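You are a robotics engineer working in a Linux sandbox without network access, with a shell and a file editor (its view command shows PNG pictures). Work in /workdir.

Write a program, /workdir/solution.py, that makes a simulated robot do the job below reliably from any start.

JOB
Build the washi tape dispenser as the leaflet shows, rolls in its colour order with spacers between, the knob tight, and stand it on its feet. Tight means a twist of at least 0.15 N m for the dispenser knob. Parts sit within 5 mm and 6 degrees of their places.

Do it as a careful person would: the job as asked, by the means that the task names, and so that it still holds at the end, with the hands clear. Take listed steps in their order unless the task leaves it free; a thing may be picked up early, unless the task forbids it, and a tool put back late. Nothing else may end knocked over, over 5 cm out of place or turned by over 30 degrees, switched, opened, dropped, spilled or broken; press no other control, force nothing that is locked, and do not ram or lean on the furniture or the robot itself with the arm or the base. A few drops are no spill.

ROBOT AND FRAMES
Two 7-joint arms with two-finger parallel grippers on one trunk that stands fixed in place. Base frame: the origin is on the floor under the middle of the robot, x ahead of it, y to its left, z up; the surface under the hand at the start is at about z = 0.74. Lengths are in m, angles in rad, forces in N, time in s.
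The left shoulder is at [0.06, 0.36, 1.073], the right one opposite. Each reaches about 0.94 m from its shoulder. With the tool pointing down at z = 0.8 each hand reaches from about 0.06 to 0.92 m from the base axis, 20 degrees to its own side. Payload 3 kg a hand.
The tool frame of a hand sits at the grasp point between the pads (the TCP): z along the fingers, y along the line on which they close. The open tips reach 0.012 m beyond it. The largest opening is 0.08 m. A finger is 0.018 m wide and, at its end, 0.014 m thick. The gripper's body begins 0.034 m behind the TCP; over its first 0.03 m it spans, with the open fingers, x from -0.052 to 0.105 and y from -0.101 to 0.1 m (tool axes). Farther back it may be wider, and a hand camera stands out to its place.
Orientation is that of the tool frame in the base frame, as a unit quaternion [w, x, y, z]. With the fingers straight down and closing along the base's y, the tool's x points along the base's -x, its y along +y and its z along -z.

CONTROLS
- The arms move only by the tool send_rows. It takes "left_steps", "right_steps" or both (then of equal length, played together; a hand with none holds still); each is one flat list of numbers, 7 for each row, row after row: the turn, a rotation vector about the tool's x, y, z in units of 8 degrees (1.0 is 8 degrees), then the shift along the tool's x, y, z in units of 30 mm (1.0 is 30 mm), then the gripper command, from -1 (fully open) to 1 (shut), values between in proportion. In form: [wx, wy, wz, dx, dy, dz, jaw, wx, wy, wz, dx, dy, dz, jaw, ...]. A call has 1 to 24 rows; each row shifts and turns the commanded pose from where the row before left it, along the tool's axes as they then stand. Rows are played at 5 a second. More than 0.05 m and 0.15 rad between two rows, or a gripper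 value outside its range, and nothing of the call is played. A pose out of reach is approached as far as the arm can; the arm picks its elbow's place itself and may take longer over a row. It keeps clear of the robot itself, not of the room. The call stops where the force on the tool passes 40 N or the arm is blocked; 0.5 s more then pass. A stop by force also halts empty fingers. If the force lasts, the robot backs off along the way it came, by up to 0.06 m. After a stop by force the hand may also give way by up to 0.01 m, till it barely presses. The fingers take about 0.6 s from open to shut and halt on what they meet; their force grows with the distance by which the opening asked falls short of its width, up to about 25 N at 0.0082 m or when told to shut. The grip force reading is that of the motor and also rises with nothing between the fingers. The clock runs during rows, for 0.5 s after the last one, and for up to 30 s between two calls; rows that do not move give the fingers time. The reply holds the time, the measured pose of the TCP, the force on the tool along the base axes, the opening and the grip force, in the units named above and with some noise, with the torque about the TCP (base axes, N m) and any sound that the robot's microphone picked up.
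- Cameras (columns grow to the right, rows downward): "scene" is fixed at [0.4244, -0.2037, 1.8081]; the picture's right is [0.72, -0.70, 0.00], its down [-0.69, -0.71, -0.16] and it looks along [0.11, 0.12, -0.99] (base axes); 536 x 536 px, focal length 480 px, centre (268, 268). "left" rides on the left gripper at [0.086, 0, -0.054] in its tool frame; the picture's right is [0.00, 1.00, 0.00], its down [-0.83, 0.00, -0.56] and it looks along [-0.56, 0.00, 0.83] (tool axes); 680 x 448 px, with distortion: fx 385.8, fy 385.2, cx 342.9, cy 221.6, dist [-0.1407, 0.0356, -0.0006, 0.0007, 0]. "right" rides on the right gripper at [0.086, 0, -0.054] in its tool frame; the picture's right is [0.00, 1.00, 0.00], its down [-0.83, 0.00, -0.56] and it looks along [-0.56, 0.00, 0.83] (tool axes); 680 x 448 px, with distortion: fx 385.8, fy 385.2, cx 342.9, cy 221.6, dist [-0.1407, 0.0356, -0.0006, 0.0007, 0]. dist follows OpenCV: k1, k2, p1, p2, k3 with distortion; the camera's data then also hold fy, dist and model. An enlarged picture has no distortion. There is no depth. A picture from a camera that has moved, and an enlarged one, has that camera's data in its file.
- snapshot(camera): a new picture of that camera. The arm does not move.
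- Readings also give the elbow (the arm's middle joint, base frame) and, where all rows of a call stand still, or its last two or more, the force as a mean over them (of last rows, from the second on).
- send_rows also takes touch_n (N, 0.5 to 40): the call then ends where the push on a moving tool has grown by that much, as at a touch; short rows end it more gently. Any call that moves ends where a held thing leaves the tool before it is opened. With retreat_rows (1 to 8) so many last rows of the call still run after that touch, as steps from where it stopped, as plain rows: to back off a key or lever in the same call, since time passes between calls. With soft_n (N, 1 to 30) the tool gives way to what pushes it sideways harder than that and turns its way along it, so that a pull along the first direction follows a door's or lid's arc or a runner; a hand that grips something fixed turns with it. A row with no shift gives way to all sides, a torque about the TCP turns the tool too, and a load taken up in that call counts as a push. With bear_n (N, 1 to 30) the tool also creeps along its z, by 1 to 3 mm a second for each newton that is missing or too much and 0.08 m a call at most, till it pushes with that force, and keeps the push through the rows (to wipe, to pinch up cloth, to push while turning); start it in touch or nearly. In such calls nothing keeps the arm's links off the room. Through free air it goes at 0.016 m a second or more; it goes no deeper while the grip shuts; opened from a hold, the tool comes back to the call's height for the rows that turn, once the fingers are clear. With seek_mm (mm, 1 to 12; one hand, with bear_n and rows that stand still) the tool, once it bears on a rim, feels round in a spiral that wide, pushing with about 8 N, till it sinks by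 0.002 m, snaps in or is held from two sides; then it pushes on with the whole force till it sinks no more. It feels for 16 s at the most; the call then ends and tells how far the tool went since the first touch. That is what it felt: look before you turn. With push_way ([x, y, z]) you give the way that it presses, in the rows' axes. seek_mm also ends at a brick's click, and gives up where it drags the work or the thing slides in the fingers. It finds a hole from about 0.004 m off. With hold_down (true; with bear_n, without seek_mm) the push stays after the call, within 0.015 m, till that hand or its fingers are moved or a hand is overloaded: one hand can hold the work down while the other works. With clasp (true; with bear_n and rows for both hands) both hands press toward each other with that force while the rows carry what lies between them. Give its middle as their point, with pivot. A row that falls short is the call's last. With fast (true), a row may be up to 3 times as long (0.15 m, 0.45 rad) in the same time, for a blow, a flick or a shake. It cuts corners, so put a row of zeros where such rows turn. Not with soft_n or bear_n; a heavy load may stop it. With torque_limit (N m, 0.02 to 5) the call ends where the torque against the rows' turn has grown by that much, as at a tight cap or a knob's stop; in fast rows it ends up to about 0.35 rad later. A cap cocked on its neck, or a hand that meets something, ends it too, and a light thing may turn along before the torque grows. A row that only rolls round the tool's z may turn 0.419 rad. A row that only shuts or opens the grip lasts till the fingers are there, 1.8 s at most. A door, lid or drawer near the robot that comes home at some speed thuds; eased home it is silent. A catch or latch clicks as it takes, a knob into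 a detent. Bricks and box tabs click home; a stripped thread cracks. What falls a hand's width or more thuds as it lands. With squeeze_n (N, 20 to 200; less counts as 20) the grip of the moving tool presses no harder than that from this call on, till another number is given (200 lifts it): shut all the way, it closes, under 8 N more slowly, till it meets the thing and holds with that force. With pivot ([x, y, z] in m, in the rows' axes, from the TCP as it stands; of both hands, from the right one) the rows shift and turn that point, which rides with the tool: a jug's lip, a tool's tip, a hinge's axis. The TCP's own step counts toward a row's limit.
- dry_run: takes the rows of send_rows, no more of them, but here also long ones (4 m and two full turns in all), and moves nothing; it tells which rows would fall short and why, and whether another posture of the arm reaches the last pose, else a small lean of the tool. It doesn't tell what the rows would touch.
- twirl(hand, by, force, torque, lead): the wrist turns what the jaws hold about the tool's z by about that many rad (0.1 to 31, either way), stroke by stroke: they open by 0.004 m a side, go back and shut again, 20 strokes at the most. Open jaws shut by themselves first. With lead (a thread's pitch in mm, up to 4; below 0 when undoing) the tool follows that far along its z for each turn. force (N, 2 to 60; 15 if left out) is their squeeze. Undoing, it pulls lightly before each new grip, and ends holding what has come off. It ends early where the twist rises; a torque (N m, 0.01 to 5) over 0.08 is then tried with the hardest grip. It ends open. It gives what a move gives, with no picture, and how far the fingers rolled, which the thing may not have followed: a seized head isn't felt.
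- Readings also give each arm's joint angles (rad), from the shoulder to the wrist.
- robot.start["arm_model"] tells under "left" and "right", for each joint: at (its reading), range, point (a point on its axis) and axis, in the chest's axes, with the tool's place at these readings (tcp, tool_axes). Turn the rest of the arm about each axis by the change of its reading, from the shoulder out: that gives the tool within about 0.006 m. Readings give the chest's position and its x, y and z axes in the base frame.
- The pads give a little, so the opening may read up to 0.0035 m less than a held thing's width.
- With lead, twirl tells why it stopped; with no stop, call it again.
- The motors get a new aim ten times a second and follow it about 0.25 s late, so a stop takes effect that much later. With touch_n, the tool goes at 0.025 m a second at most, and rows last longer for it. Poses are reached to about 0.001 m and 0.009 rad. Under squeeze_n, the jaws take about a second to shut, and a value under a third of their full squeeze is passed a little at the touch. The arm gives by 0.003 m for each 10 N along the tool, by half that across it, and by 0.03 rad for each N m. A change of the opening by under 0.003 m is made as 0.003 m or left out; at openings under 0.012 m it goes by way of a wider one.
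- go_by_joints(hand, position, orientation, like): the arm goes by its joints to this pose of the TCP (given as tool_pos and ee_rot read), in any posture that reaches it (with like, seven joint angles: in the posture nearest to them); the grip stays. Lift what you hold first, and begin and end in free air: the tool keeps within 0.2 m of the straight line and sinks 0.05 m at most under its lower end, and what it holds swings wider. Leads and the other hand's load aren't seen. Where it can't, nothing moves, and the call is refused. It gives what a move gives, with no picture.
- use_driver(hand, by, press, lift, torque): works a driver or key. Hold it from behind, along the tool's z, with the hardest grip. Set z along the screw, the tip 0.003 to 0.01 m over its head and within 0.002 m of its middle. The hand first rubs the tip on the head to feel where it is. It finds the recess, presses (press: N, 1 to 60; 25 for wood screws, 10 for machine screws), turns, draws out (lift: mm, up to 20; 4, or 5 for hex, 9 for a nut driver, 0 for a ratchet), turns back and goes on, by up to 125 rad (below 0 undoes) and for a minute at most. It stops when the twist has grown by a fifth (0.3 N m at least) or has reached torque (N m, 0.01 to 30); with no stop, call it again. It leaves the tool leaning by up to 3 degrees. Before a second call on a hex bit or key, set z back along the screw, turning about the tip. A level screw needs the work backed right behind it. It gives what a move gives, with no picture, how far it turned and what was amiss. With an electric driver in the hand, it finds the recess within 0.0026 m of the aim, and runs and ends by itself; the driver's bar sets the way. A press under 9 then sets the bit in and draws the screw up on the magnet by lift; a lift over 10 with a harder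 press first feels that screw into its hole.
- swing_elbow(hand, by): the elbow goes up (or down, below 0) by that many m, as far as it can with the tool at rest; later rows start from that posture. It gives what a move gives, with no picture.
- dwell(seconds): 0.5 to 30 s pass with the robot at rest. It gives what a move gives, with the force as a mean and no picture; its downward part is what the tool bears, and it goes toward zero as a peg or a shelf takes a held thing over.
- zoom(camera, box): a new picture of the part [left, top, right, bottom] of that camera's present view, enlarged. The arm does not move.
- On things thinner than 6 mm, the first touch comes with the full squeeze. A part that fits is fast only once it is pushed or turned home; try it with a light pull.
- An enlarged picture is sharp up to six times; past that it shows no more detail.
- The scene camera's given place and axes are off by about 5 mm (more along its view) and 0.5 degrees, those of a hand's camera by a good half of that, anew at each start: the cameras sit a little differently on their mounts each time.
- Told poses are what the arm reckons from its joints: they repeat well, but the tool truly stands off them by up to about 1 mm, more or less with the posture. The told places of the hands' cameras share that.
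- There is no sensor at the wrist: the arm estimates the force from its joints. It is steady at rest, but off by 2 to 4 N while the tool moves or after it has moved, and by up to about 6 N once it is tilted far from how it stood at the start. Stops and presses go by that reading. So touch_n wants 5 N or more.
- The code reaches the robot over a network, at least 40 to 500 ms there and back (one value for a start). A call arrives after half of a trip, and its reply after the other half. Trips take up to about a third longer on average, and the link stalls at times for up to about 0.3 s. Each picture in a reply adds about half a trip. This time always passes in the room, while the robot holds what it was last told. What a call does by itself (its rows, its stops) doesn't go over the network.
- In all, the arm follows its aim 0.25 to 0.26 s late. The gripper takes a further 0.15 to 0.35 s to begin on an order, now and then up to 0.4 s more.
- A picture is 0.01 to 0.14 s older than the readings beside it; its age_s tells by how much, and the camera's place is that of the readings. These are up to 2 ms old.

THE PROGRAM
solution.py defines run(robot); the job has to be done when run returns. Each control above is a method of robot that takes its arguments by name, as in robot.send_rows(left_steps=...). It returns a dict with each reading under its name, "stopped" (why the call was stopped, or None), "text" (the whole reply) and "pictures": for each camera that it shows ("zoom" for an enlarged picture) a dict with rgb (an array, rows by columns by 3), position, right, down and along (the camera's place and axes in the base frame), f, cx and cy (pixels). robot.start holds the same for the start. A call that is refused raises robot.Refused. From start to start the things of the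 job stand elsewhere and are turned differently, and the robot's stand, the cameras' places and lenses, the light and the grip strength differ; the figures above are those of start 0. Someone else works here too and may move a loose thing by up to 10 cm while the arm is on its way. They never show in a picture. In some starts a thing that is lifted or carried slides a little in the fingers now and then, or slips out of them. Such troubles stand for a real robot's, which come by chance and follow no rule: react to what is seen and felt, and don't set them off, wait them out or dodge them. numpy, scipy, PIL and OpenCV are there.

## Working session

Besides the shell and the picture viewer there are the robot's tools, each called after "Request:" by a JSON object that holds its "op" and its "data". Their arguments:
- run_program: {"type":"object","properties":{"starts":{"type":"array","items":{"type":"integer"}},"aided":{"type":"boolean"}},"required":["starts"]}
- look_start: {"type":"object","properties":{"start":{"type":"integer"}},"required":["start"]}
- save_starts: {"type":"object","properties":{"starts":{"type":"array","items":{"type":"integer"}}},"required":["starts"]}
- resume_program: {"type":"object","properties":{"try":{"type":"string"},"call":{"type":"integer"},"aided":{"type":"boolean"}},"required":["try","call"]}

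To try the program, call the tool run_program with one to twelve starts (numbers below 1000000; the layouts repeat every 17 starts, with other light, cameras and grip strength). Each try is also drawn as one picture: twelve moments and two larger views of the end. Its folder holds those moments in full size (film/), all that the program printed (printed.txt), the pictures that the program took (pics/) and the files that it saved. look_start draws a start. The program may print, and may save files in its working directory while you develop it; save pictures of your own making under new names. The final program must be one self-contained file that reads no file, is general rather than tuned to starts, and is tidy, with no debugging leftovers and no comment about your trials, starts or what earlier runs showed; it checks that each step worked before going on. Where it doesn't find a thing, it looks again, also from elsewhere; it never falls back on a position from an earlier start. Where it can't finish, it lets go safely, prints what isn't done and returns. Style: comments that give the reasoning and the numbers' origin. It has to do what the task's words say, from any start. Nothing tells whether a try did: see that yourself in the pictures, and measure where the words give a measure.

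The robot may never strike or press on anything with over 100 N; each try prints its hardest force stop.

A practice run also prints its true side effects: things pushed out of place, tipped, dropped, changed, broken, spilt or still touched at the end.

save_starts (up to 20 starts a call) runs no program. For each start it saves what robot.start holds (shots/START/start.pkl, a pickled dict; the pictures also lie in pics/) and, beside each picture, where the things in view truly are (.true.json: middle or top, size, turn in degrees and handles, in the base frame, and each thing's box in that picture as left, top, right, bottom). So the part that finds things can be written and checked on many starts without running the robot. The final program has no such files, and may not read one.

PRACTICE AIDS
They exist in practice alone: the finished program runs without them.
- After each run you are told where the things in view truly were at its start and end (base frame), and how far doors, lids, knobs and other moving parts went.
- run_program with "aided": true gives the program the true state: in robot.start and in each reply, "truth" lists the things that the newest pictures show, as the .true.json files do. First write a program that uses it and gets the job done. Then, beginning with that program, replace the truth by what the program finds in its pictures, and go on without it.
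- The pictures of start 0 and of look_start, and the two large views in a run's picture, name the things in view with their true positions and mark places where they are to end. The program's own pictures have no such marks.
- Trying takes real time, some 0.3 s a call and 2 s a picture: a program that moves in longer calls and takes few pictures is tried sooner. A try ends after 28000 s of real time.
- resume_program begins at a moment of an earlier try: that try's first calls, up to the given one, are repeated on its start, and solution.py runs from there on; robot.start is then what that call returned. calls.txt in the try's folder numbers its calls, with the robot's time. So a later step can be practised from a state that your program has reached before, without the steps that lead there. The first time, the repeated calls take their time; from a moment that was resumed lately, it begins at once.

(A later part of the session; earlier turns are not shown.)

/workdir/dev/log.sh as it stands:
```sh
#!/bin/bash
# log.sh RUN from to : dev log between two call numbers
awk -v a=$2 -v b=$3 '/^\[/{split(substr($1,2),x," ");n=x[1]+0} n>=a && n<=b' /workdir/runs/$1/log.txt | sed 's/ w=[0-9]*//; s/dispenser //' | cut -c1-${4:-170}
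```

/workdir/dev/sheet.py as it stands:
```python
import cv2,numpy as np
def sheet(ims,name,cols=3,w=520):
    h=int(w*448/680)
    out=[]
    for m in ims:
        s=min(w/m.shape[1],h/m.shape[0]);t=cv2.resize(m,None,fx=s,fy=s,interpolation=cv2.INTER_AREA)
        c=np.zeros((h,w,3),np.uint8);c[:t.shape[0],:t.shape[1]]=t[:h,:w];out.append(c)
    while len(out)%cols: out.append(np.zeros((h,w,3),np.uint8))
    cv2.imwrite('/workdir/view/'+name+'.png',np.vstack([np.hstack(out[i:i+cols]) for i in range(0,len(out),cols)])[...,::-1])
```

```bash
cd /workdir; dev/log.sh 031_start148 55 92 190
```

```text
[56 t=110] measure_held [-0.7  0.   1. ] axis [-0.1  0.1] 
      fit see_axle q=0.95 c=1.00 moved [ 0.2  0.3 -0.4]
[56 t=110] see_axle True [636.7 -72.4 740. ] yaw -12.7 tilt 0.0 
[58 t=113] correct err [-0.1   0.05  0.2 ]
[59 t=116] lower left -0.1 F -0.4
      fit is_seated q=0.99 c=0.94 moved [-0.2  0.3  0.1]
[62 t=119] is_seated pink roll True ======
[63 t=123] plan_grasp spacer 1 [ 618.3 -295.2  752. ] yaw 0.0 tilt 0.0 right gap 0.0575 turn 40 (0, 0, 0) clear [ 2.9862 37.5   ]
      fit look_again q=0.99 c=1.00 moved [-0.1 -0.4  0. ]
[68 t=131] close right True 0.0491 F 0.1
      fit measure_held q=0.68 c=0.79 moved [ 0.8  2.5 -3. ]
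[70 t=135] measure_held [-3.1 -0.2  2.9] axis [-3.7  0.1] 
      fit see_axle q=0.96 c=0.99 moved [-0.5  0.   0.2]
[70 t=135] see_axle True [636.2 -72.4 740. ] yaw -12.2 tilt 0.0 
[72 t=139] correct err [-0.28 -0.29 -0.17]
   ! 73 ["stopped in row 6 (right hand): the force on the tool changed by as much as was asked; the commanded pose now lies on the row's line, as far along as the tool got"]
[73 t=141] lower left 11.1 F 0.5
Trying again to fit the spacer 1: the ring caught on the axle's shoulder.
      fit measure_held q=0.25 c=0.54 moved [-0.   1.3  3.4]
[78 t=150] correct err [-0.02 -0.48  0.33]
Trying again to fit the spacer 1: the part cannot be made out in the fingers.
[82 t=158] plan_grasp spacer 1 [ 618.1 -295.6  752. ] yaw 0.0 tilt 0.0 right gap 0.0575 turn 30 (0, 0, 0) clear [ 3.1162 37.5   ]
      fit look_again q=0.99 c=1.00 moved [-1.3 -2.4  0. ]
[87 t=164] close right True 0.0484 F -0.1
      fit measure_held q=0.78 c=0.54 moved [ 0.1 -0.1  0.1]
[89 t=168] measure_held [-0.3 -0.1 -0.5] axis [-0.3 -0. ] 
      fit see_axle q=0.97 c=0.98 moved [-0.4 -0.2  0.3]
[89 t=168] see_axle True [635.9 -72.5 740. ] yaw -12.3 tilt 0.0 
[90 t=171] correct err [ 0.03 -0.45 -0.53]
[91 t=173] lower left 0.5 F -0.6
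      fit is_seated q=0.99 c=1.00 moved [-0.1  0.1  0.7]
```

```bash
cd /workdir; dev/log.sh 031_start142 338 392 190; cat src/d_arm.py
```

```text
[340 t=632] see_axle True [ 605.2 -111.6  740. ] yaw -15.8 tilt 0.0 
      fit see_axle q=0.95 c=0.94 moved [-0.2  0.1  0. ]
[342 t=635] see_axle True [ 604.9 -111.4  740. ] yaw -16.0 tilt 0.0 
[345 t=645] close left True 0.0286 F 1.0
   ! 346 ['stopped in row 5 (left hand): the held thing left the tool; the commanded pose is now the measured one']
      fit is_standing q=0.00 c=0.34 moved [ 17.4 -24.9   0.7]
      fit is_standing q=0.00 c=0.33 moved [ 26.8 -31.2   1. ]
      fit is_standing q=0.00 c=0.32 moved [12.2 18.4 -2.2]
[356 t=666] is_standing False
Trying again to stand the on its feet: the dispenser has dropped back on its base plate.
      fit see_axle q=0.94 c=0.94 moved [-0.1  1.1 -0.1]
[361 t=686] see_axle True [ 606.3 -120.1  740. ] yaw -12.0 tilt 0.0 
[364 t=697] close left True 0.0286 F 1.4
      fit is_standing q=0.96 c=0.90 moved [ 0.5 -0.2 -1. ]
[372 t=716] is_standing True
end wall 01:14:41
# -------------------------------------------------------------------------------------- arms

ROW_TURN, ROW_SHIFT, FULL_OPENING = 8 * DEG, 0.03, 0.08  # units of send_rows
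FINGERTIP = 12 * MM  # beyond the grasp point
CLEAR = TABLE + 0.19  # grasp point in transit: a held roll passes 40 mm over the axle's stud
STRIDE, PAUSE = 0.035, np.zeros(6)  # the longest row, and one that stands still
TOUCH = 10.0  # N; the force estimate is off by up to 6 N
CAMERA = np.array([86.25, 0, -54.5]) * MM  # its told place on the tool, from the pictures' data


def picture_axes(picture):
    """The camera's axes, made exactly square again after their rounding."""
    axes = np.array([picture["right"], picture["down"], picture["along"]]).T
    return Rotation.from_matrix(axes).as_matrix()


class Arm:
    """One arm with its gripper and camera. tool is the measured pose, aim the commanded one."""

    def __init__(self, robot, side):
        self.robot, self.side = robot, side
        self.outward = 1 if side == "left" else -1
        model = robot.start["arm_model"][side]
        self.shoulder = np.add(robot.start["chest position"], model["point"][0])
        self.note(robot.start)
        self.aim, self.gap = self.tool.copy(), FULL_OPENING
        self.lens = robot.start["pictures"][side]
        self.mount = self.told_mount = frame(CAMERA, self.tool[:3, :3].T @ picture_axes(self.lens))
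        # Pictures and readings of the tool disagree by a steady millimetre in the base frame.
        self.bias = self.lens["position"] - apply(self.tool, CAMERA)
        # The near-white tablecloth fills the brighter part of the picture above the fingers.
        pixels = self.lens["rgb"][:300].reshape(-1, 3).astype(float)
        brightness = pixels.sum(1)
        self.gains = 200 / np.median(pixels[brightness >= np.percentile(brightness, 70)], axis=0)
        self.first_view = self.view(self.lens)
        self.part, self.held = None, None  # what the fingers hold, and its pose in the tool frame
        self.rest = None  # the pose in which that can be put down again

    def note(self, reply):
        w, x, y, z = reply[self.side + "_ee_rot"]
        axes = Rotation.from_quat([x, y, z, w]).as_matrix()
        self.tool = frame(reply[self.side + "_tool_pos"], axes)
        self.opening = reply[self.side + "_opening"]
        self.push = reply[self.side + "_ft_force"][2]
        self.wrist = reply[self.side + "_joint angles"][6]

    # Reach

    def azimuth(self, point):
        return bearing(point - self.shoulder)

    def spare_reach(self, tool):
        """By how much the wrist stays within the stretched arm (lengths from arm_model)."""
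        flange = tool[:3, 3] - 0.207 * tool[:3, 2] - self.shoulder
        along = flange @ tool[:3, 2]
        return 0.719 - np.hypot(along, np.linalg.norm(flange - along * tool[:3, 2]) - 0.088)

    def spare_reach_over(self, point):
        return self.spare_reach(frame(point, pointing_down(0)))

    def twist(self, tool):
        """The heading against the line from the shoulder. It is about the angle of the last
        joint, whose range is -209 to 119 deg."""
        twist = wrap(heading_of(tool) - self.azimuth(tool[:3, 3])) * self.outward
        return wrap(twist + 45 * DEG) - 45 * DEG

    def spin_to(self, goal):
        """The turn about the vertical on the way to a goal; the short way round might lead
        through the wrist's stop."""
        twist = self.wrist + wrap(self.twist(self.aim) - self.wrist)
        swing = wrap(self.azimuth(goal[:3, 3]) - self.azimuth(self.aim[:3, 3]))
        return swing + (self.twist(goal) - twist) * self.outward

    def can_take(self, tool):
        return self.spare_reach(tool) > 4 * MM and -195 * DEG < self.twist(tool) < 116 * DEG

    def leaning(self, point, heading):
        """The tool pointing down at a point, leaning outward no more than the reach demands."""
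        outward = level(self.azimuth(point))
        for lean in np.arange(0, 26) * DEG:
            tool = frame(point, rotation_by(np.cross(outward, UP) * lean) @ pointing_down(heading))
            if self.spare_reach(tool) > 14 * MM:
                break
        return tool

    def looking_at(self, point, distance, heading, roll=0.0):
        """The tool pose that puts a point in the middle of the picture."""
        axes = pointing_down(heading, roll=roll)
        return frame(point - axes @ apply(self.mount, [0, 0, distance]), axes)

    # Motion

    @staticmethod
    def rows(start, goal, step, spin=0.0):
        """Rows along a straight line, of which spin is a turn about the vertical."""
        shift = goal[:3, 3] - start[:3, 3]
        tilt = rotation_vector(start[:3, :3].T @ rotation_by(-UP * spin) @ goal[:3, :3])
        count = max(np.linalg.norm(shift) / step, (abs(spin) + np.linalg.norm(tilt)) / 0.14, 1)
        poses = [frame(start[:3, 3] + shift * share,
                       rotation_by(UP * spin * share) @ start[:3, :3] @ rotation_by(tilt * share))
                 for share in np.linspace(0, 1, int(np.ceil(count)) + 1)]
        return [offset(a, b) for a, b in zip(poses, poses[1:])]

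    def play(self, rows, **options):
        """Plays rows of shifts (m) and turns (rad). Returns whether nothing stopped them."""
        jaw = 1 - 2 * self.gap / FULL_OPENING
        for first in range(0, len(rows), 24):
            batch = rows[first:first + 24]
            steps = [float(value) for row in batch
                     for value in (*row[3:] / ROW_TURN, *row[:3] / ROW_SHIFT, jaw)]
            reply = self.robot.send_rows(**{self.side + "_steps": steps}, **options)
            self.note(reply)
            if reply["stopped"] or "out of reach" in reply["text"]:
                on_line = "row's line" in reply["text"]
                self.aim = self.as_far_as_got(batch) if on_line else self.tool.copy()
                return False
            for row in batch:
                self.aim = self.aim @ nudge(row)
        return True

    def as_far_as_got(self, rows):
        """The pose on the rows' way that is nearest to the tool; a touch leaves the aim there."""
        start, way = self.aim, []
        for row in rows:
            way += [start @ nudge(row * share) for share in np.linspace(0, 1, 20)]
            start = way[-1]
        return min(way, key=lambda pose: discrepancy(pose, self.tool))

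    def move(self, *poses, step=STRIDE, **options):
        """Goes through the poses in straight lines. Returns whether nothing stopped it."""
        rows = []
        for start, goal in zip((self.aim, *poses), poses):
            # The arm lags by a row, so it would cut a corner without a pause.
            rows += [PAUSE] * bool(rows) + self.rows(start, goal, step)
        return self.play(rows, **options)

    def travel(self, goal):
        """Up to a clear height, across and down to the goal."""
        start, end = (raised(pose, max(0, self.clear_height() - pose[2, 3]))
                      for pose in (self.aim, goal))
        rows = self.rows(start, end, STRIDE, self.spin_to(goal))
        if start[2, 3] > self.aim[2, 3]:
            rows = self.rows(self.aim, start, STRIDE) + [PAUSE] + rows
        if end[2, 3] > goal[2, 3]:
            rows += [PAUSE] + self.rows(end, goal, STRIDE)
        if not self.play(rows):
            raise Retry("the arm was stopped on its way")
        # Rows are relative, so errors in the aim would add up. What the tool is off by in free
        # air is such an error, plus about 0.5 mm of friction in the joints.
        if discrepancy(self.tool, goal) > 4 * MM:
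            self.aim = self.tool.copy()
            self.move(goal)
        else:
            self.aim = self.aim @ nudge(offset(self.aim, self.tool) / 2)

    def clear_height(self):
        """The height at which the hand and what it holds pass 20 mm over the axle's stud."""
        overhang = apply(self.held, self.part.shape.cloud)[:, 2].max() if self.part else 0
        return max(CLEAR, TABLE + AXLE_HEIGHT + 0.02 + overhang)

    def rise(self):
        if self.aim[2, 3] < self.clear_height():
            self.move(raised(self.aim, self.clear_height() - self.aim[2, 3]), step=0.02)

    def feel(self, goal, step=4 * MM):
        """Moves slowly and stops at a touch. Returns whether the goal was reached."""
        return self.move(goal, step=step, touch_n=TOUCH)

    def correct(self, goal, point, tolerance):
        """Takes out the arm's lag of up to 1 mm at a point that rides with the tool. Small steps
        overshoot as the joints break loose, so each one takes out only a share."""
        for share in (0.7, 0.5, 0.5, 0.3, 0.3, 0.3):
            error = point - apply(self.tool @ inverse(goal), point)
            if np.hypot(*error[:2]) < tolerance:
                break
            self.move(frame(error * share) @ self.aim)

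    def open(self, gap):
        self.gap, self.part = min(gap, FULL_OPENING), None
        self.play([PAUSE])

    def close(self, width, force=20):
        """Shuts the fingers. Returns whether they met something of about this width."""
        self.gap = 0.0
        if not self.play([PAUSE], squeeze_n=force):  # tips that scrape the ground trip the stop
            self.play([offset(self.aim, raised(self.aim, 0.5 * MM))] + [PAUSE] * 8)
        return self.grips(width)

    def grips(self, width):
        return -4 * MM < self.opening - width < 2.5 * MM  # the pads give by up to 3.5 mm

    # Camera

    def fingers(self):
        """Both fingers with their poses in the tool frame: blocks that widen toward the hand."""
        half = self.opening / 2 / MM
        finger = Solid([(half, -34), (half + 60, -34), (half + 15, 12), (half, 12)], -12, 12)
        return [([finger], frame(rotation=np.array([[0, 0, side], [side, 0, 0], [0, 1, 0]])))
                for side in (1, -1)]

    def view(self, picture):
        # The arm drifts by some tenths of a millimetre at rest, so the picture's data go first.
        camera = frame(picture["position"] - self.bias, picture_axes(picture))
        tool = camera @ inverse(self.told_mount)
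        blockers = [(solids, tool @ pose) for solids, pose in self.fingers()]
        return View(picture, tool, self.mount, self.gains, blockers)

    def look(self, points=None, margin=15 * MM):
        """A picture, enlarged on the given points if that gains detail."""
        if points is not None:
            camera = self.tool @ self.mount
            pixels = project(self.lens, camera, points)
            extent = np.array(self.lens["rgb"].shape[1::-1])
            border = margin * self.lens["f"] / np.linalg.norm(points.mean(0) - camera[:3, 3])
            low, high = np.clip([pixels.min(0) - border, pixels.max(0) + border], 0, extent)
            size = max(*(high - low) / extent, 0.25) * extent
            if size[0] < 0.9 * extent[0]:
                corner = np.clip((low + high - size) / 2, 0, extent - size)
                box = [int(value) for value in (*corner, *corner + size)]
                return self.view(self.robot.zoom(camera=self.side, box=box)["pictures"]["zoom"])
        return self.view(self.robot.snapshot(camera=self.side)["pictures"][self.side])

    def calibrate(self, sightings, middles):
        """Finds the camera's true mount from rings seen from several sides, and returns the
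        error that is left. Each sighting holds the tool's pose and, by their indices, the rings'
        middles in the camera's frame. middles are the rings' rough places, at their known heights.
        """
        # The mount is off by about 3 mm and 5 mrad, each told pose by 0.3 mm and 1.2 mrad.
        spreads = np.repeat([[3, 5]] + [[0.3, 1.2]] * len(sightings), 3, axis=1) * MM

        def errors(values):
            mount, *slips = map(nudge, values[:spreads.size].reshape(-1, 6) * spreads)
            places = middles + values[spreads.size:].reshape(-1, 2) @ np.eye(2, 3) * MM
            for (tool, rings), slip in zip(sightings, slips):
                expected = apply(inverse(tool @ slip @ self.told_mount @ mount), places)
                for index, seen in rings.items():  # only its direction is exact, to about 0.08 mm
                    yield from (expected[index] - seen * expected[index, 2] / seen[2])[:2]

        def residuals(values):
            return np.r_[np.fromiter(errors(values), float) / (0.08 * MM), values[:spreads.size]]

        values = np.zeros(spreads.size + 2 * len(middles))
        for loss in ("soft_l1", "cauchy"):
            values = least_squares(residuals, values, loss=loss, f_scale=2.0).x
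        self.mount = self.told_mount @ nudge(values[:6] * spreads[0])
        return np.median([abs(error) for error in errors(values)])
```

```bash
cd /workdir; cat dev/trace.py | head -40; python dev/trace.py 031_start137 90-99 right; python dev/trace.py 031_start148 68-77 right; cat dev/pics.py
```

```text
"""dev: trace.py RUN a-b side : per call summary"""
import sys,numpy as np
sys.path.insert(0,'/workdir/dev')
from pics import load
np.set_printoptions(precision=3,suppress=True,linewidth=200)
L=load(sys.argv[1]);a,b=map(int,sys.argv[2].split('-'));s=sys.argv[3] if len(sys.argv)>3 else 'left'
want=sys.argv[4].split(',') if len(sys.argv)>4 else ['axle','knob']
for n,(name,kw,r) in enumerate(L):
    if a<=n<=b:
        st=np.array(kw.get(s+'_steps',[])).reshape(-1,7)
        d=f"{len(st)}r sh{(st[:,3:6].sum(0)*30).round(1)} t{(st[:,:3].sum(0)*8).round(0)} j{st[-1,6]:.2f}" if len(st) else ''
        o={k:v for k,v in kw.items() if 'steps' not in k and k!='box'}
        tr=' '.join(f"{t['name'].split()[-1]}{(np.array(t['centre'])*1e3).round(1)}y{t['yaw']}t{t['tilt']}" for t in r.get('truth') or [] if any(w in t['name'] for w in want)) if name!='send_rows' else ''
        if s+'_tool_pos' not in r: print(n,name,tr); continue
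        print(n,f"{r.get('clock',0):.0f}",name[:4],d,o or '','p',(np.array(r[s+'_tool_pos'])*1e3).round(1),'F',r[s+'_ft_force'],'M',r[s+'_moment'],'op',r[s+'_opening'],r[s+'_finger_force'],'STOP' if r.get('stopped') else '',tr)
90 154 send 3r sh[ 0.   0.  14.5] t[-0. -0.  0.] j-0.64 {'touch_n': 10.0} p [610.1 -95.  759.1] F [0.7, -1.9, 1.7] M [0.17, 0.08, 0.13] op 0.0665 0.0  
91 156 send 1r sh[0. 0. 0.] t[0. 0. 0.] j1.00 {'squeeze_n': 20} p [610.2 -95.  758.6] F [0.4, -2.5, 0.9] M [0.48, -0.02, 0.02] op 0.0488 17.5  
92 160 send 14r sh[-172.5   99.9 -159.1] t[  0.  -0. -45.] j1.00  p [592.3 108.2 917.6] F [-1.4, -0.4, -0.2] M [0.14, -0.03, 0.01] op 0.0488 17.5  
93 snapshot 
94 162 send 5r sh[ 8.4  0.9 52.4] t[ 0. -1. -0.] j1.00  p [592.7 100.9 865. ] F [-0.3, -1.7, 1.0] M [0.23, 0.03, 0.0] op 0.0488 17.2  
95 164 send 6r sh[ 0.2  0.3 20.2] t[0. 0. 0.] j1.00 {'touch_n': 10.0} p [593.1 101.2 855.5] F [0.9, -0.9, -1.1] M [0.17, 0.21, -0.03] op 0.0486 16.7 STOP 
96 166 send 4r sh[ -0.9  -1.  -74.5] t[0. 0. 0.] j1.00  p [592.1 100.9 929.9] F [0.3, -0.8, -2.5] M [0.21, 0.15, -0.03] op 0.0485 21.6  
97 167 send 5r sh[-9.8  0.1 12.9] t[0. 0. 0.] j1.00  p [592.1 110.3 917.3] F [2.1, 0.7, -0.5] M [0.1, 0.25, -0.02] op 0.0485 21.2  
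98 snapshot 
99 171 send 13r sh[186.2 -76.8 122.8] t[ 1.  1. 45.] j1.00  p [610.8 -94.1 794.5] F [-1.3, -2.4, -0.3] M [0.4, -0.21, 0.03] op 0.0485 21.4  
68 131 send 1r sh[0. 0. 0.] t[0. 0. 0.] j1.00 {'squeeze_n': 20} p [ 618.  -296.   758.4] F [-0.4, 1.2, 0.1] M [-0.05, -0.16, 0.03] op 0.0491 18.5  
69 135 send 15r sh[-208.7   98.2 -158.9] t[  0.  -0. -31.] j1.00  p [639.3 -63.1 917.3] F [0.3, 0.7, -0.7] M [-0.03, -0.1, 0.06] op 0.0491 18.5  
70 snapshot 
71 138 send 5r sh[15.3  0.8 48.9] t[-0. -4. -0.] j1.00  p [636.3 -75.7 867.8] F [-0.6, 1.0, 0.1] M [-0.12, -0.22, -0.03] op 0.0491 19.4  
72 139 send 1r sh[ 0.2  0.7 -0.3] t[0. 0. 0.] j1.00  p [635.  -76.1 868. ] F [-0.5, 0.8, -0.3] M [-0.12, -0.14, -0.03] op 0.0491 18.9  
73 141 send 6r sh[ 1.5 -0.  23.4] t[0. 0. 0.] j1.00 {'touch_n': 10.0} p [635.1 -75.1 855.6] F [-0.4, 0.3, 0.5] M [-0.09, -0.23, 0.01] op 0.0491 19.1 STOP 
74 143 send 4r sh[ -4.8   0.1 -74.2] t[0. 0. 0.] j1.00  p [634.2 -76.  929. ] F [-0.9, -0.1, -0.8] M [0.07, -0.19, -0.08] op 0.0491 18.8  
75 144 send 5r sh[-9.6 -0.7 10.5] t[ 0. -0.  0.] j1.00  p [637.5 -66.6 920.4] F [-1.2, -0.7, -0.4] M [0.09, -0.22, -0.01] op 0.0491 19.0  
76 snapshot 
77 149 send 14r sh[223.  -80.8 109.8] t[ 2.  0. 30.] j1.00  p [ 615.2 -297.9  795.7] F [0.5, -0.3, -0.1] M [0.05, -0.15, 0.09] op 0.0491 18.7  
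"""dev: pics.py RUN a-b,c : sheet of recorded pictures"""
import sys,pickle,cv2,numpy as np
sys.path.insert(0,'/workdir/dev')
from sheet import sheet
def load(run):
    out=[]
    with open(f'/workdir/runs/{run}/rec.pkl','rb') as f:
        while True:
            try: out.append(pickle.load(f))
            except EOFError: return out
if __name__=='__main__':
    L=load(sys.argv[1]); rng=[tuple(map(int,w.split('-'))) for w in sys.argv[2].split(',')]
    ims=[]
    for n,(name,kw,r) in enumerate(L):
        if any(a[0]<=n<=a[-1] for a in rng):
            for k,p in r.get('pictures',{}).items():
                im=cv2.imdecode(p['rgb'],1); cv2.putText(im,f'{n} {k}',(5,22),0,.7,(0,0,0),4);cv2.putText(im,f'{n} {k}',(5,22),0,.7,(255,255,0),2); ims.append(im)
    print(len(ims)); sheet(ims[:12],'pics',3 if len(ims)>4 else 2,600 if len(ims)>4 else 680)
```

```bash
cd /workdir; python dev/pics.py 031_start137 92-99; cp view/pics.png view/a.png; python dev/pics.py 031_start148 69-77; cp view/pics.png view/b.png
```

```text
2
2
```

View /workdir/view/a.png

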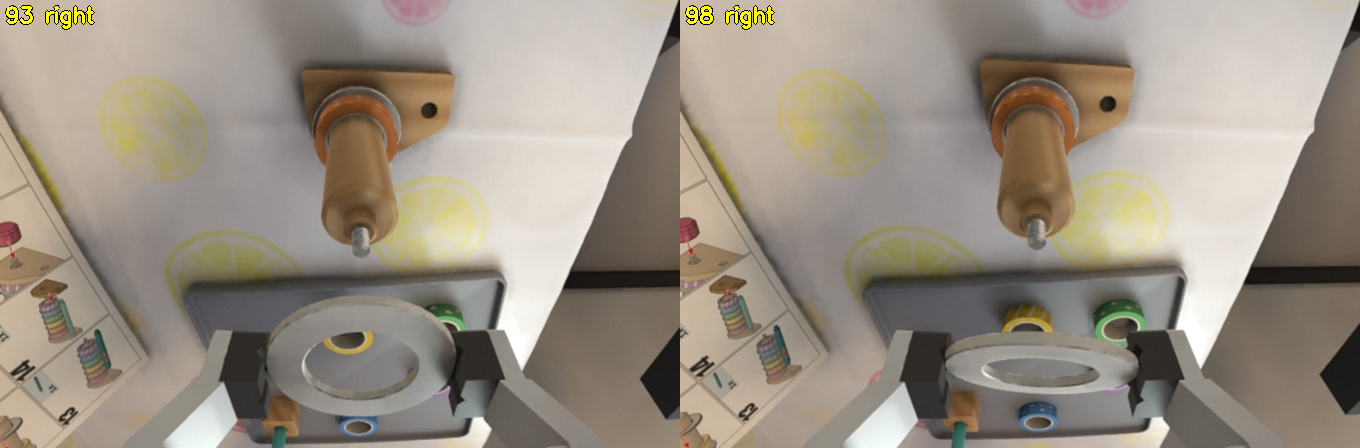

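View /workdir/view/b.png

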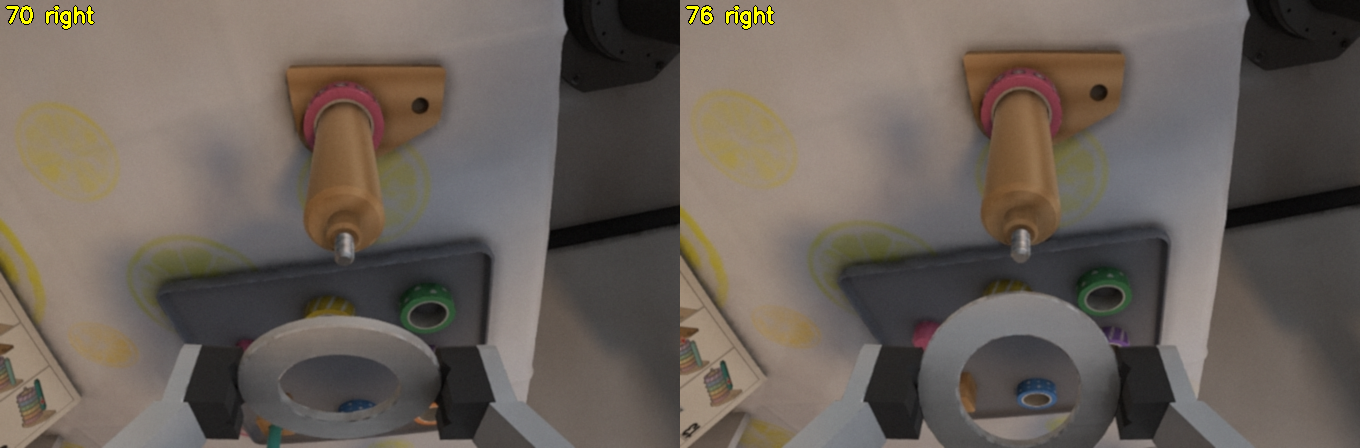

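```bash
cd /workdir; cat src/c_vision.py; cat dev/replay.py; cat src/z_dev.py
```

```text
# ------------------------------------------------------------------------------------ vision

GOOD_FIT = 0.65  # the right place has 0.8 to 1 of an outline on edges, a wrong one about half


class View:
    """One picture, with the poses of tool and camera. blockers are what stands in its way,
    as pairs of solids and their pose."""

    def __init__(self, picture, tool, mount, gains, blockers):
        self.picture, self.tool, self.blockers = picture, tool, list(blockers)
        self.camera = tool @ mount
        self.eye = self.camera[:3, 3]
        image = cv2.GaussianBlur((picture["rgb"] * gains).astype(np.float32), (0, 0), 0.8)
        self.extent = np.array(image.shape[1::-1])
        self.hsv = cv2.cvtColor(image, cv2.COLOR_RGB2HSV)
        # Shadows change brightness alone, so for edges it counts less than colour.
        self.image = image - 0.6 * image.mean(2, keepdims=True)
        self.maps = {}

    def pixels(self, points):
        return project(self.picture, self.camera, points)

    def pixel_size(self, point):
        return np.linalg.norm(point - self.eye) / self.picture["f"]

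    def inside(self, pixels):
        return ((pixels > 2) & (pixels < self.extent - 3)).all(-1)

    def shows(self, points):
        shown = self.inside(self.pixels(points))
        for solids, pose in self.blockers:
            back = inverse(pose)
            shown &= ~hidden(apply(back, points), apply(back, self.eye), solids, MM)
        return shown

    def read(self, values, pixels):
        """A map's values at these pixels, zero outside the picture."""
        column, row = np.moveaxis(np.clip(pixels + 0.5, 0, self.extent - 1).astype(int), -1, 0)
        return values[row, column] * self.inside(pixels)

    def colour(self, name):
        if name not in self.maps:
            hue, width, least, most = COLOURS[name]
            h, s, v = np.moveaxis(self.hsv, -1, 0)
            self.maps[name] = ((abs((h - hue + 180) % 360 - 180) <= width) & (s >= least)
                               & (s <= most) & (v > (90 if name == "white" else 20)))
        return self.maps[name]

    def orientation(self, blur):
        """Edge directions as complex numbers of twice the angle, near 1 in size on any clear
        edge, so that neither the light nor the background's colour decides a match."""
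        if blur not in self.maps:
            slope = slopes(self.image, blur)
            self.maps[blur] = (slope ** 2).sum(-1) / ((abs(slope) ** 2).sum(-1) + 150)
        return self.maps[blur]

    def border(self, colour, blur):
        """The direction in which a colour ends, as complex numbers."""
        if (colour, blur) not in self.maps:
            self.maps[colour, blur] = -slopes(self.colour(colour).astype(np.float32), blur)
        return self.maps[colour, blur]

    def outline(self, shape, pose, sure=False):
        """The shape's edge points that are in sight, their outward normals in the picture as
        complex numbers, and the share of the whole outline that they make up."""
        points, *vectors = shape.edges(pose, self.eye, sure)
        keep = self.shows(points)
        points = points[keep]
        along, outward = ((self.pixels(points + 0.1 * MM * vector[keep]) - self.pixels(points))
                          @ [1, 1j] for vector in vectors)
        normals = 1j * along / (abs(along) + 1e-12)
        normals *= np.where((outward * normals.conj()).real < 0, -1, 1)
        return points, normals, keep.sum() / max(len(keep), 1)

    def colour_share(self, shape, pose, shifts=np.zeros((1, 1, 3))):
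        hits = [self.read(self.colour(colour), self.pixels(points[self.shows(points)] + shifts))
                for colour, points in shape.paint(pose, self.eye)]
        hits = np.hstack(hits) if hits else np.zeros((len(shifts), 0))
        return hits.mean(1) if hits.shape[1] > 3 else np.ones(len(shifts))

    def scores(self, shape, pose, shifts, step):
        """How well edges and colour match for each shift of the pose, at a grain of step m."""
        points, normals, seen = self.outline(shape, pose)
        if seen < 0.25 or not len(shifts):
            return np.zeros(len(shifts))
        blur = max(1, round(0.45 * step / self.pixel_size(points.mean(0))))
        pixels = self.pixels(points + shifts[:, None])
        match = self.read(self.orientation(blur), pixels) * normals.conj() ** 2
        if shape.colour:
            match += self.read(self.border(shape.colour, blur), pixels) * normals.conj()
        # Rare directions weigh more, so that a rod's short ends count as much as its sides.
        weights = 1 / ((normals[:, None] * normals.conj()).real ** 2).sum(1)
        return (match.real @ weights / weights.sum() * min(1, seen + 0.3)
                + 0.4 * self.colour_share(shape, pose, shifts[:, None]))

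    def nearest_edges(self, points, normals, window):
        """Offsets (pixels) along the normals to the strongest edges, and which ones are clear."""
        steps = np.arange(-window - 1, window + 1.01, 0.5)
        profile = 0
        for aside in (-1.5j, 0, 1.5j):
            line = (self.pixels(points) @ [1, 1j])[:, None] + (steps + aside) * normals[:, None]
            profile = profile + cv2.remap(self.image, np.float32(line.real), np.float32(line.imag),
                                          cv2.INTER_CUBIC) / 3
        slope = np.linalg.norm(profile[:, 2:] - profile[:, :-2], axis=2)
        best = slope[:, 1:-1].argmax(1) + 1
        before, peak, after = (slope[np.arange(len(best)), best + k] for k in (-1, 0, 1))
        between = 0.5 * (before - after) / np.minimum(before - 2 * peak + after, -1e-6)
        clear = (peak > 2) & (peak >= before) & (peak >= after)
        return steps[best + 1] + 0.5 * np.clip(between, -1, 1), clear

    def quality(self, shape, pose):
        """Share of the visible outline that lies on edges; zero unless the colour is right."""
        points, normals, seen = self.outline(shape, pose, sure=True)
        if seen < 0.35 or len(points) < 12 or self.colour_share(shape, pose)[0] < 0.5:
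            return 0.0
        # With this blur an edge counts up to about 0.7 mm away, the rings' play on the axle.
        blur = max(1, round(0.3 * MM / self.pixel_size(points.mean(0))))
        found = self.read(self.orientation(blur), self.pixels(points)) * normals.conj() ** 2
        matched = found.real > np.maximum(0.7 * abs(found), 0.1)
        # Long straight edges match even where the thing has slid along them, so the direction
        # that fits worst counts for half.
        weights = (normals * np.exp(1j * np.arange(12) * 15 * DEG)[:, None]).real ** 2
        worst = ((weights @ matched + 1.5 * matched.mean()) / (weights.sum(1) + 2)).min()
        return (matched.mean() + worst) / 2

    def colour_fit(self, shape, pose):
        """Share of the visible outline at which the shape's colour ends, to within 2 mm."""
        points, normals, _ = self.outline(shape, pose, sure=True)
        step = np.column_stack([normals.real, normals.imag]) * 2 * MM / self.pixel_size(pose[:3, 3])
        inner, outer = (self.read(self.colour(shape.colour), self.pixels(points) + side * step)
                        for side in (-1, 1))
        return np.sum(inner > outer) / max(len(points), 40)


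def slopes(image, blur):
    """Gradients as complex numbers, scaled so that a step reads as its height."""
    image = cv2.GaussianBlur(image, (0, 0), blur)
    return (cv2.Sobel(image, -1, 1, 0) + 1j * cv2.Sobel(image, -1, 0, 1)) * (2.5 * blur / 8)


def project(lens, camera, points):
    local = (np.asarray(points) - camera[:3, 3]) @ camera[:3, :3]
    depth = np.maximum(local[..., 2], 1e-3)
    # The distortion formula folds back far outside the picture.
    x, y = np.clip(local[..., 0] / depth, -1.5, 1.5), np.clip(local[..., 1] / depth, -1.5, 1.5)
    if "dist" in lens:
        k1, k2, p1, p2, k3 = lens["dist"]
        r2 = x * x + y * y
        radial = 1 + r2 * (k1 + r2 * (k2 + r2 * k3))
        x, y = (x * radial + 2 * p1 * x * y + p2 * (r2 + 2 * x * x),
                y * radial + 2 * p2 * x * y + p1 * (r2 + 2 * y * y))
    return np.stack([lens["f"] * x + lens["cx"], lens.get("fy", lens["f"]) * y + lens["cy"]], -1)


def lattice(reach, step):
    """All points of a grid with this step, out to reach on each axis."""
    counts = 2 * np.ceil(np.divide(reach, step)).astype(int) + 1
    axes = [np.linspace(-end, end, count) for end, count in zip(reach, counts)]
    return np.array(list(itertools.product(*axes)))


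def strides(shape, pose, basis, step):
    """The shifts and turns about the basis frame that move the shape by about one step."""
    points = apply(inverse(basis) @ pose, shape.cloud) ** 2
    levers = np.sqrt((points.sum(1, keepdims=True) - points).max(0))
    return np.r_[step, step, step, 1.3 * step / levers]


def search(view, shape, pose, basis, reach, step):
    """The best pose on a grid of shifts and turns about the basis frame."""
    shifts = lattice(reach[:3], step) @ basis[:3, :3].T
    best, best_score = pose, -np.inf
    for turn in lattice(reach[3:], strides(shape, pose, basis, step)[3:]):
        trial = turned(pose, basis[:3, 3], basis[:3, :3] @ turn)
        # The small cost of a turn settles ties in favour of the expected pose.
        scores = view.scores(shape, trial, shifts, step) - 0.002 * np.linalg.norm(turn)
        if scores.max() > best_score:
            best, best_score = frame(shifts[scores.argmax()]) @ trial, scores.max()
    return best


def refine(view, shape, pose, expected, basis, spread):
    """Least squares on sub-pixel edges near a pose. spread tells for each shift and turn about
    the basis frame how far the thing may plausibly be from the expected pose; zero holds it."""
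    free = np.flatnonzero(spread)
    spread = np.asarray(spread)[free]

    def moved(units):
        six = np.zeros(6)
        six[free] = units * spread
        return basis @ nudge(six) @ inverse(basis)

    units = offset(basis, pose @ inverse(expected) @ basis)[free] / spread
    for window in (1.2 * MM, 0.8 * MM, 0.55 * MM):
        points, normals, _ = view.outline(shape, moved(units) @ expected)
        if len(points) < 12:
            break
        size = view.pixel_size(points.mean(0))
        offsets, clear = view.nearest_edges(points, normals, max(2.0, window / size))
        resting = apply(inverse(moved(units)), points)
        flow = [view.pixels(apply(moved(units + 0.01 * e), resting)) - view.pixels(points)
                for e in np.eye(len(free))]
        rates = (np.array(flow) @ [1, 1j] * normals.conj()).real.T[clear] * size / 0.01
        gaps, change = offsets[clear] * size, np.zeros(len(free))
        # Errors of neighbouring points go together: an outline is worth about 20 independent
        # points, each good to 0.15 mm. Beyond twice its spread, the expectation loses weight.
        worth = 20 / max(len(gaps), 20) / (0.15 * MM) ** 2
        trust = np.eye(len(free)) / (1 + units @ units / 4)
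        for _ in range(6):
            weights = worth / (1 + ((gaps - rates @ change) / (0.3 * window)) ** 2)
            change = np.linalg.solve(rates.T * weights @ rates + trust,
                                     rates.T * weights @ gaps - trust @ units)
        units += change
    return moved(units) @ expected


def locate(view, shape, expected, reaches, spread, basis=None, doubt=0.0):
    """Fits a shape where it is expected and, coarse to fine, within each of the reaches until
    one fit is beyond doubt. Returns the best pose and the quality of its fit.

    reaches and spread refer to the basis frame, by default the base axes at the shape's middle.
    Each wider reach has to give a fit that is better by the doubt.
    """
    basis = frame(apply(expected, shape.middle)) if basis is None else basis
    finest = max(MM, 1.5 * view.pixel_size(apply(expected, shape.middle)))

    def judged(pose, bonus):
        pose = refine(view, shape, pose, expected, basis, spread)
        quality = view.quality(shape, pose)
        score = view.scores(shape, pose, np.zeros((1, 3)), finest)[0]
        return quality + score + bonus, quality, pose

    fits = [judged(expected, 0.05)]
    for index, reach in enumerate(reaches):
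        pose = search(view, shape, expected, basis, reach, 3 * finest)
        near = np.minimum(reach, strides(shape, expected, basis, 3 * finest))
        for _ in range(2):
            centre = frame(apply(pose @ inverse(expected), basis[:3, 3]), basis[:3, :3])
            pose = search(view, shape, pose, centre, near, finest)
        fits.append(judged(pose, -doubt * index))
        _, quality, pose = max(fits, key=lambda fit: fit[0])
        if quality > GOOD_FIT + 0.15:
            break
    return pose, quality


def locate_resting(view, shape, pose, reach=10 * MM, turn=8 * DEG, rise=0.4 * MM):
    """Fits a thing that stands level, at about the given height."""
    if shape.round and abs(pose[2, 2]) > 0.9:
        turn = 0
    reaches = [[reach, reach, 0, 0, 0, angle] for angle in sorted({min(turn, 25 * DEG), turn})]
    return locate(view, shape, pose, reaches, [5 * MM, 5 * MM, rise, 0, 0, min(turn, 5 * DEG)])


def peaks(shifts, scores, count):
    """The indices of the best scores whose shifts lie at least 20 mm apart."""
    left, found = np.argsort(-scores, kind="stable"), []
    while len(left) and len(found) < count:
        found.append(left[0])
        left = left[np.linalg.norm(shifts[left] - shifts[left[0]], axis=1) > 20 * MM]
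    return found


def find(view, shape, pose, radius, count=4):
    """All good fits of a resting thing within a radius of the pose, turned any way, best first."""
    step, cell = 3 * MM, 45 * MM
    middle = apply(pose, shape.middle)
    shifts = lattice([radius, radius, 0], step)
    shifts = shifts[view.inside(view.pixels(middle + shifts))]
    scores = np.zeros(len(shifts))
    if shape.core is not None:
        core = apply(pose, shape.core) if abs(pose[2, 2]) > 0.9 else middle[None]
        scores = view.read(view.colour(shape.colour), view.pixels(core + shifts[:, None])).mean(1)
        shifts, scores = shifts[scores > 0.6], scores[scores > 0.6]
    if abs(pose[2, 2]) > 0.9 and shape.coaxial:
        # Round solids look the same however they are turned, but not from wherever they are seen.
        rounds = Shape(shape.coaxial, shape.covers)
        cells = np.round(shifts / cell) * cell
        for centre in np.unique(cells, axis=0):
            here = (cells == centre).all(1)
            scores[here] = view.scores(rounds, frame(centre) @ pose, shifts[here] - centre, step)
    fits = []
    for index in peaks(shifts, scores, count):
        fit, quality = locate_resting(view, shape, frame(shifts[index]) @ pose, 12 * MM, np.pi, 0)
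        whole = view.inside(view.pixels(apply(fit, shape.cloud))).mean() > 0.9
        new = all(span(fit[:3, 3], other[:3, 3]) > 0.02 for other, _ in fits)
        if quality > GOOD_FIT and whole and new:
            fits.append((fit, quality))
    return sorted(fits, key=lambda fit: -fit[1])


def locate_tilted(view, shape, pose):
    """Fits a thing that may lean any way. Its distance only shows in its size, so is less exact."""
    angles = np.array([15, 15, 8 * (not shape.round)]) * DEG
    return locate(view, shape, pose, [np.r_[8 * MM, 8 * MM, 8 * MM, angles]],
                  np.r_[8 * MM, 8 * MM, 8 * MM, angles / 2], pose @ frame(shape.middle))


def tumbles(shape, tilts, step):
    """Yields the orientations that have one of these tilts (deg), about a step apart."""
    stride = strides(shape, frame(), frame(shape.middle), step)[3:]
    yaws = [0] if shape.round else np.arange(0, 2 * np.pi, stride[2])
    for tilt in np.array(tilts) * DEG:
        count = 1 + int(2 * np.pi * np.sin(tilt) / stride[:2].min())
        for way, yaw in itertools.product(np.arange(count) * 2 * np.pi / count, yaws):
            yield rotation_by(level(way) * tilt) @ rotation_by(UP * yaw)


def fallen_poses(view, shape, centre, radius, tilts):
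    """Rough poses, best first, for a thing whose lowest point is about as high as the centre."""
    step, size = 4 * MM, int(45 * MM / view.pixel_size(centre)) + 1
    coloured = cv2.blur(np.float32(view.colour(shape.colour)), (size, size)) > 0.08
    shifts = lattice([radius, radius, 0], step)
    best, poses = np.zeros(len(shifts)), np.zeros((len(shifts), 4, 4))
    for axes in tumbles(shape, tilts, step):
        middle = centre - UP * ((shape.cloud - shape.middle) @ axes[2]).min()
        pose, scores = frame(middle - axes @ shape.middle, axes), np.zeros(len(shifts))
        likely = np.flatnonzero(view.read(coloured, view.pixels(middle + shifts)))
        likely = likely[view.colour_share(shape, pose, shifts[likely, None]) > 0.6]
        scores[likely] = view.scores(shape, pose, shifts[likely], step)
        poses[scores > best], best = pose, np.maximum(best, scores)
    return [frame(shifts[k]) @ poses[k] for k in peaks(shifts, best, 12) if best[k] > 0]


def find_tray(view, middle):
    """The pose of a tray, given the middle of the parts that lie on it, or None."""
    pose = upright([middle[0], middle[1], TABLE])
    pose = search(view, TRAY, pose, pose, [0.07, 0.07, 0, 0, 0, 45 * DEG], 7 * MM)
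    pose = search(view, TRAY, pose, pose, [9 * MM, 9 * MM, 0, 0, 0, 3 * DEG], 3 * MM)
    # Of the score, 0.4 comes from having no colour to match.
    return pose if view.scores(TRAY, pose, np.zeros((1, 3)), 3 * MM)[0] > 0.7 else None


"""dev: replays a recorded run offline with the solution that made it (or the current sources) and shows fits.
usage: replay.py RUN filter(comma list of caller names or call numbers a-b) [cur] """
import sys,glob,re,os,io,contextlib
run_name=sys.argv[1]; want=sys.argv[2].split(',') if len(sys.argv)>2 else []
cur='cur' in sys.argv[3:]
if cur: src=''.join(open(f).read() for f in sorted(glob.glob('/workdir/src/[a-z]_*.py')))
else: src=open(f'/workdir/runs/{run_name}/solution.py').read()
open('/tmp/rep.py','w').write(src)
exec(compile(src,'/tmp/rep.py','exec'))
sys.path.insert(0,'/workdir/dev')
from sheet import sheet
lib=open('/workdir/dev/lib.py').read(); exec(lib[lib.index('def overlay'):])
log=_load(f'/workdir/runs/{run_name}/rec.pkl')
_R[0]=_Recorder(None,log,10**6)
buf=io.StringIO()
try:
    with contextlib.redirect_stdout(sys.stdout if 'v' in sys.argv[3:] else buf): _run(_R[0])
except SystemExit as e: print(e)
rng=[tuple(map(int,w.split('-'))) for w in want if w[0].isdigit()]; names=[w for w in want if not w[0].isdigit()]
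ims=[]
for n,caller,view,shape,fit,bl in _FITS:
    if names and caller not in names: continue
    if rng and not any(r[0]<=n<=r[-1] for r in rng): continue
    view.blockers=bl
    im=crop(view,shape,fit); cv2.putText(im,f'{n} {caller}',(5,im.shape[0]-8),0,.6,(0,0,0),4);cv2.putText(im,f'{n} {caller}',(5,im.shape[0]-8),0,.6,(255,255,0),1); ims.append(im)
print(len(ims),'fits')
if ims: sheet(ims[:12],'rep',3 if len(ims)>4 else 2,600)


# ======== development hooks (not part of the final program)
import pickle as _pickle, sys as _sys, time as _time
np.set_printoptions(precision=4, suppress=True, linewidth=200)
class _Recorder:
    """Logs every call; the first calls may come from an earlier log."""
    def __init__(self, robot, replay=None, upto=0):
        self._robot, self._old, self._upto, self.n = robot, replay, upto, 0
        self._file = open("rec.pkl", "wb") if robot is not None else None
        self.Refused = robot.Refused if robot is not None else KeyError
        self.start = self._unpack(replay[0][2]) if replay else robot.start
        self._save("start", {}, self.start); self.truth = {}; self._note(self.start); self.clock = 0
    def _unpack(self, r):
        r = dict(r); r["pictures"] = {k: dict(p, rgb=cv2.imdecode(p["rgb"], 1)) for k, p in r.get("pictures", {}).items()}; return r
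    def _save(self, name, kw, r):
        if self._file:
            r = dict(r); r["pictures"] = {k: dict(p, rgb=cv2.imencode(".png", p["rgb"])[1]) for k, p in (r.get("pictures") or {}).items()}
            _pickle.dump((name, kw, r), self._file); self._file.flush()
    def _note(self, r):
        if r.get("truth"): self.truth = r["truth"]
        self.clock = r.get("clock", getattr(self, "clock", 0))
    def __getattr__(self, name):
        def call(**kw):
            self.n += 1
            if self._old and self.n <= self._upto:
                if self.n >= len(self._old) or self._old[self.n][0] != name and {name, self._old[self.n][0]} != {"zoom", "snapshot"}:
                    raise SystemExit(f"replay ends or diverges at {self.n}: {name}")
                r = self._unpack(self._old[self.n][2])
                if r["pictures"]:
                    p = list(r["pictures"].values())[0]; r["pictures"] = {"zoom" if name == "zoom" else kw["camera"]: p}
            else:
                r = getattr(self._robot, name)(**kw)
            self._save(name, kw, r); self._note(r)
            extra = [l for l in r["text"].split("\n") if not l.startswith(("left_", "right_", "chest", "clock", "stops so far")) and "joints allow" not in l]
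            if name == "send_rows" and extra: print("   !", self.n, extra)
            return r
        return call
def _load(path):
    out = []
    with open(path, "rb") as f:
        while True:
            try: out.append(_pickle.load(f))
            except EOFError: return out
_R = [None]; _FITS = []; _T0 = _time.time()
def _true(point):
    t = min(_R[0].truth, key=lambda t: np.linalg.norm(np.array(t["centre"]) - point), default=None)
    return "" if t is None else f"true {t['name']} d={((point - t['centre']) * 1e3).round(1)} yaw {t['yaw']} tilt {t['tilt']}"
def _wrap(cls, name, after):
    f = getattr(cls, name)
    def g(self, *a, **k):
        r = f(self, *a, **k); print(f"[{_R[0].n} t={_R[0].clock:.0f} w={_time.time()-_T0:.0f}] {name}", after(self, r, *a)); return r
    setattr(cls, name, g)
def _pp(T): return f"{(T[:3, 3] * 1e3).round(1)} yaw {np.degrees(bearing(T[:3, 0])):.1f} tilt {np.degrees(tilt_of(T)):.1f}"
_wrap(Arm, "calibrate", lambda s, r, a, b: f"{s.side} n={sum(len(x[1]) for x in a)} res {r*1e3:.3f} mount {(s.mount[:3,3]*1e3).round(2)} {(rotation_vector(s.told_mount[:3,:3].T@s.mount[:3,:3])*1e3).round(1)}")
_wrap(Arm, "close", lambda s, r, *a: f"{s.side} {r} {s.opening} F {s.push}")
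_wrap(Arm, "correct", lambda s, r, g, p, t: f"err {((apply(s.tool @ inverse(g), p) - p) * 1e3).round(2)}")
_wrap(Job, "survey", lambda s, r: f"site {s.site} front {s.front:.3f} trays {[_pp(t) for t in s.trays.values()]} missing {[p.name for p in s.parts if p.pose is None]}")
_wrap(Job, "plan_grasp", lambda s, r, a, p: f"{p.name} {_pp(p.pose)} {a.side} gap {r[0]:.4f} turn {np.degrees(r[1]):.0f} {r[2:]} clear {np.array(clearances(s.grasp_pose(a, p, *r[1:]), r[0], s.obstacles(p))) * 1e3}")
_wrap(Job, "spot", lambda s, r, v, p, *a: "None" if r is None else f"{p.name} {_pp(r)} {_true(apply(r, p.shape.middle))}")
_wrap(Job, "choose_site", lambda s, r, *a: f"{r}")
_wrap(Job, "hand_over", lambda s, r, *a: f"{r.side}")
_wrap(Job, "see_axle", lambda s, r, *a: f"{r} {_pp(s.axle)} {_true(apply(s.axle, [-.0125, -.002, .068]))}")
_wrap(Job, "measure_held", lambda s, r, a, *v: f"{((apply(a.held, a.part.shape.middle + UP * .0465 * (a.part.shape is RAIL)) - UP * a.part.above) * 1e3).round(1)} axis {np.degrees(a.held[:2, 2]).round(1)} {_true(apply(r.tool @ a.held, a.part.shape.middle))}")
_wrap(Job, "close_up", lambda s, r, *a: _pp(r))
_wrap(Job, "lower", lambda s, r, a, *x: f"left {r*1e3:.1f} F {a.push}")
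_wrap(Job, "is_seated", lambda s, r, a, p: f"{p.name} {r} ======")
_wrap(Job, "stroke", lambda s, r, a, *x: f"{x} {r} q7 {a.wrist} {_pp(s.axle)} {_true(apply(s.axle, [0, 0, .137]))}")
_wrap(Job, "is_standing", lambda s, r, *x: f"{r}")
_locate = locate
def locate(view, shape, pose, *a, **k):
    fit, q = _locate(view, shape, pose, *a, **k)
    caller = _sys._getframe(1); caller = caller.f_back if caller.f_code.co_name == "locate_resting" else caller
    if _R[0]._robot is None: _FITS.append((_R[0].n, caller.f_code.co_name, view, shape, fit, list(view.blockers)))
    if caller.f_code.co_name not in ("find", "calibrate", "locate_tilted", "fit_fallen"):
        print(f"      fit {caller.f_code.co_name} q={q:.2f} c={view.colour_share(shape, fit)[0]:.2f} moved {((apply(fit, shape.middle) - apply(pose, shape.middle)) * 1e3).round(1)}")
    return fit, q
_fit = Job.fit
SKIP_RINGS = False; ATTEMPTS = 4
Job.fit = lambda s, p: None if SKIP_RINGS and p.is_ring else _fit(s, p)
_run = run
REPLAY = None
def run(robot):
    _R[0] = _Recorder(robot, *((_load(f"/workdir/runs/{REPLAY[0]}/rec.pkl"), REPLAY[1]) if REPLAY else ()))
    import builtins
    log = open("log.txt", "w"); _print = builtins.print
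    def p(*a, **k):
        _print(*a, **k, file=log); log.flush()
        if not str(a[0]).startswith(("[", " ")): _print(f"[{_R[0].n} t={_R[0].clock:.0f}]", *a)
    globals()["print"] = p
    print("wall", _time.strftime("%H:%M:%S"))
    _run(_R[0])
    print("end wall", _time.strftime("%H:%M:%S"))
```

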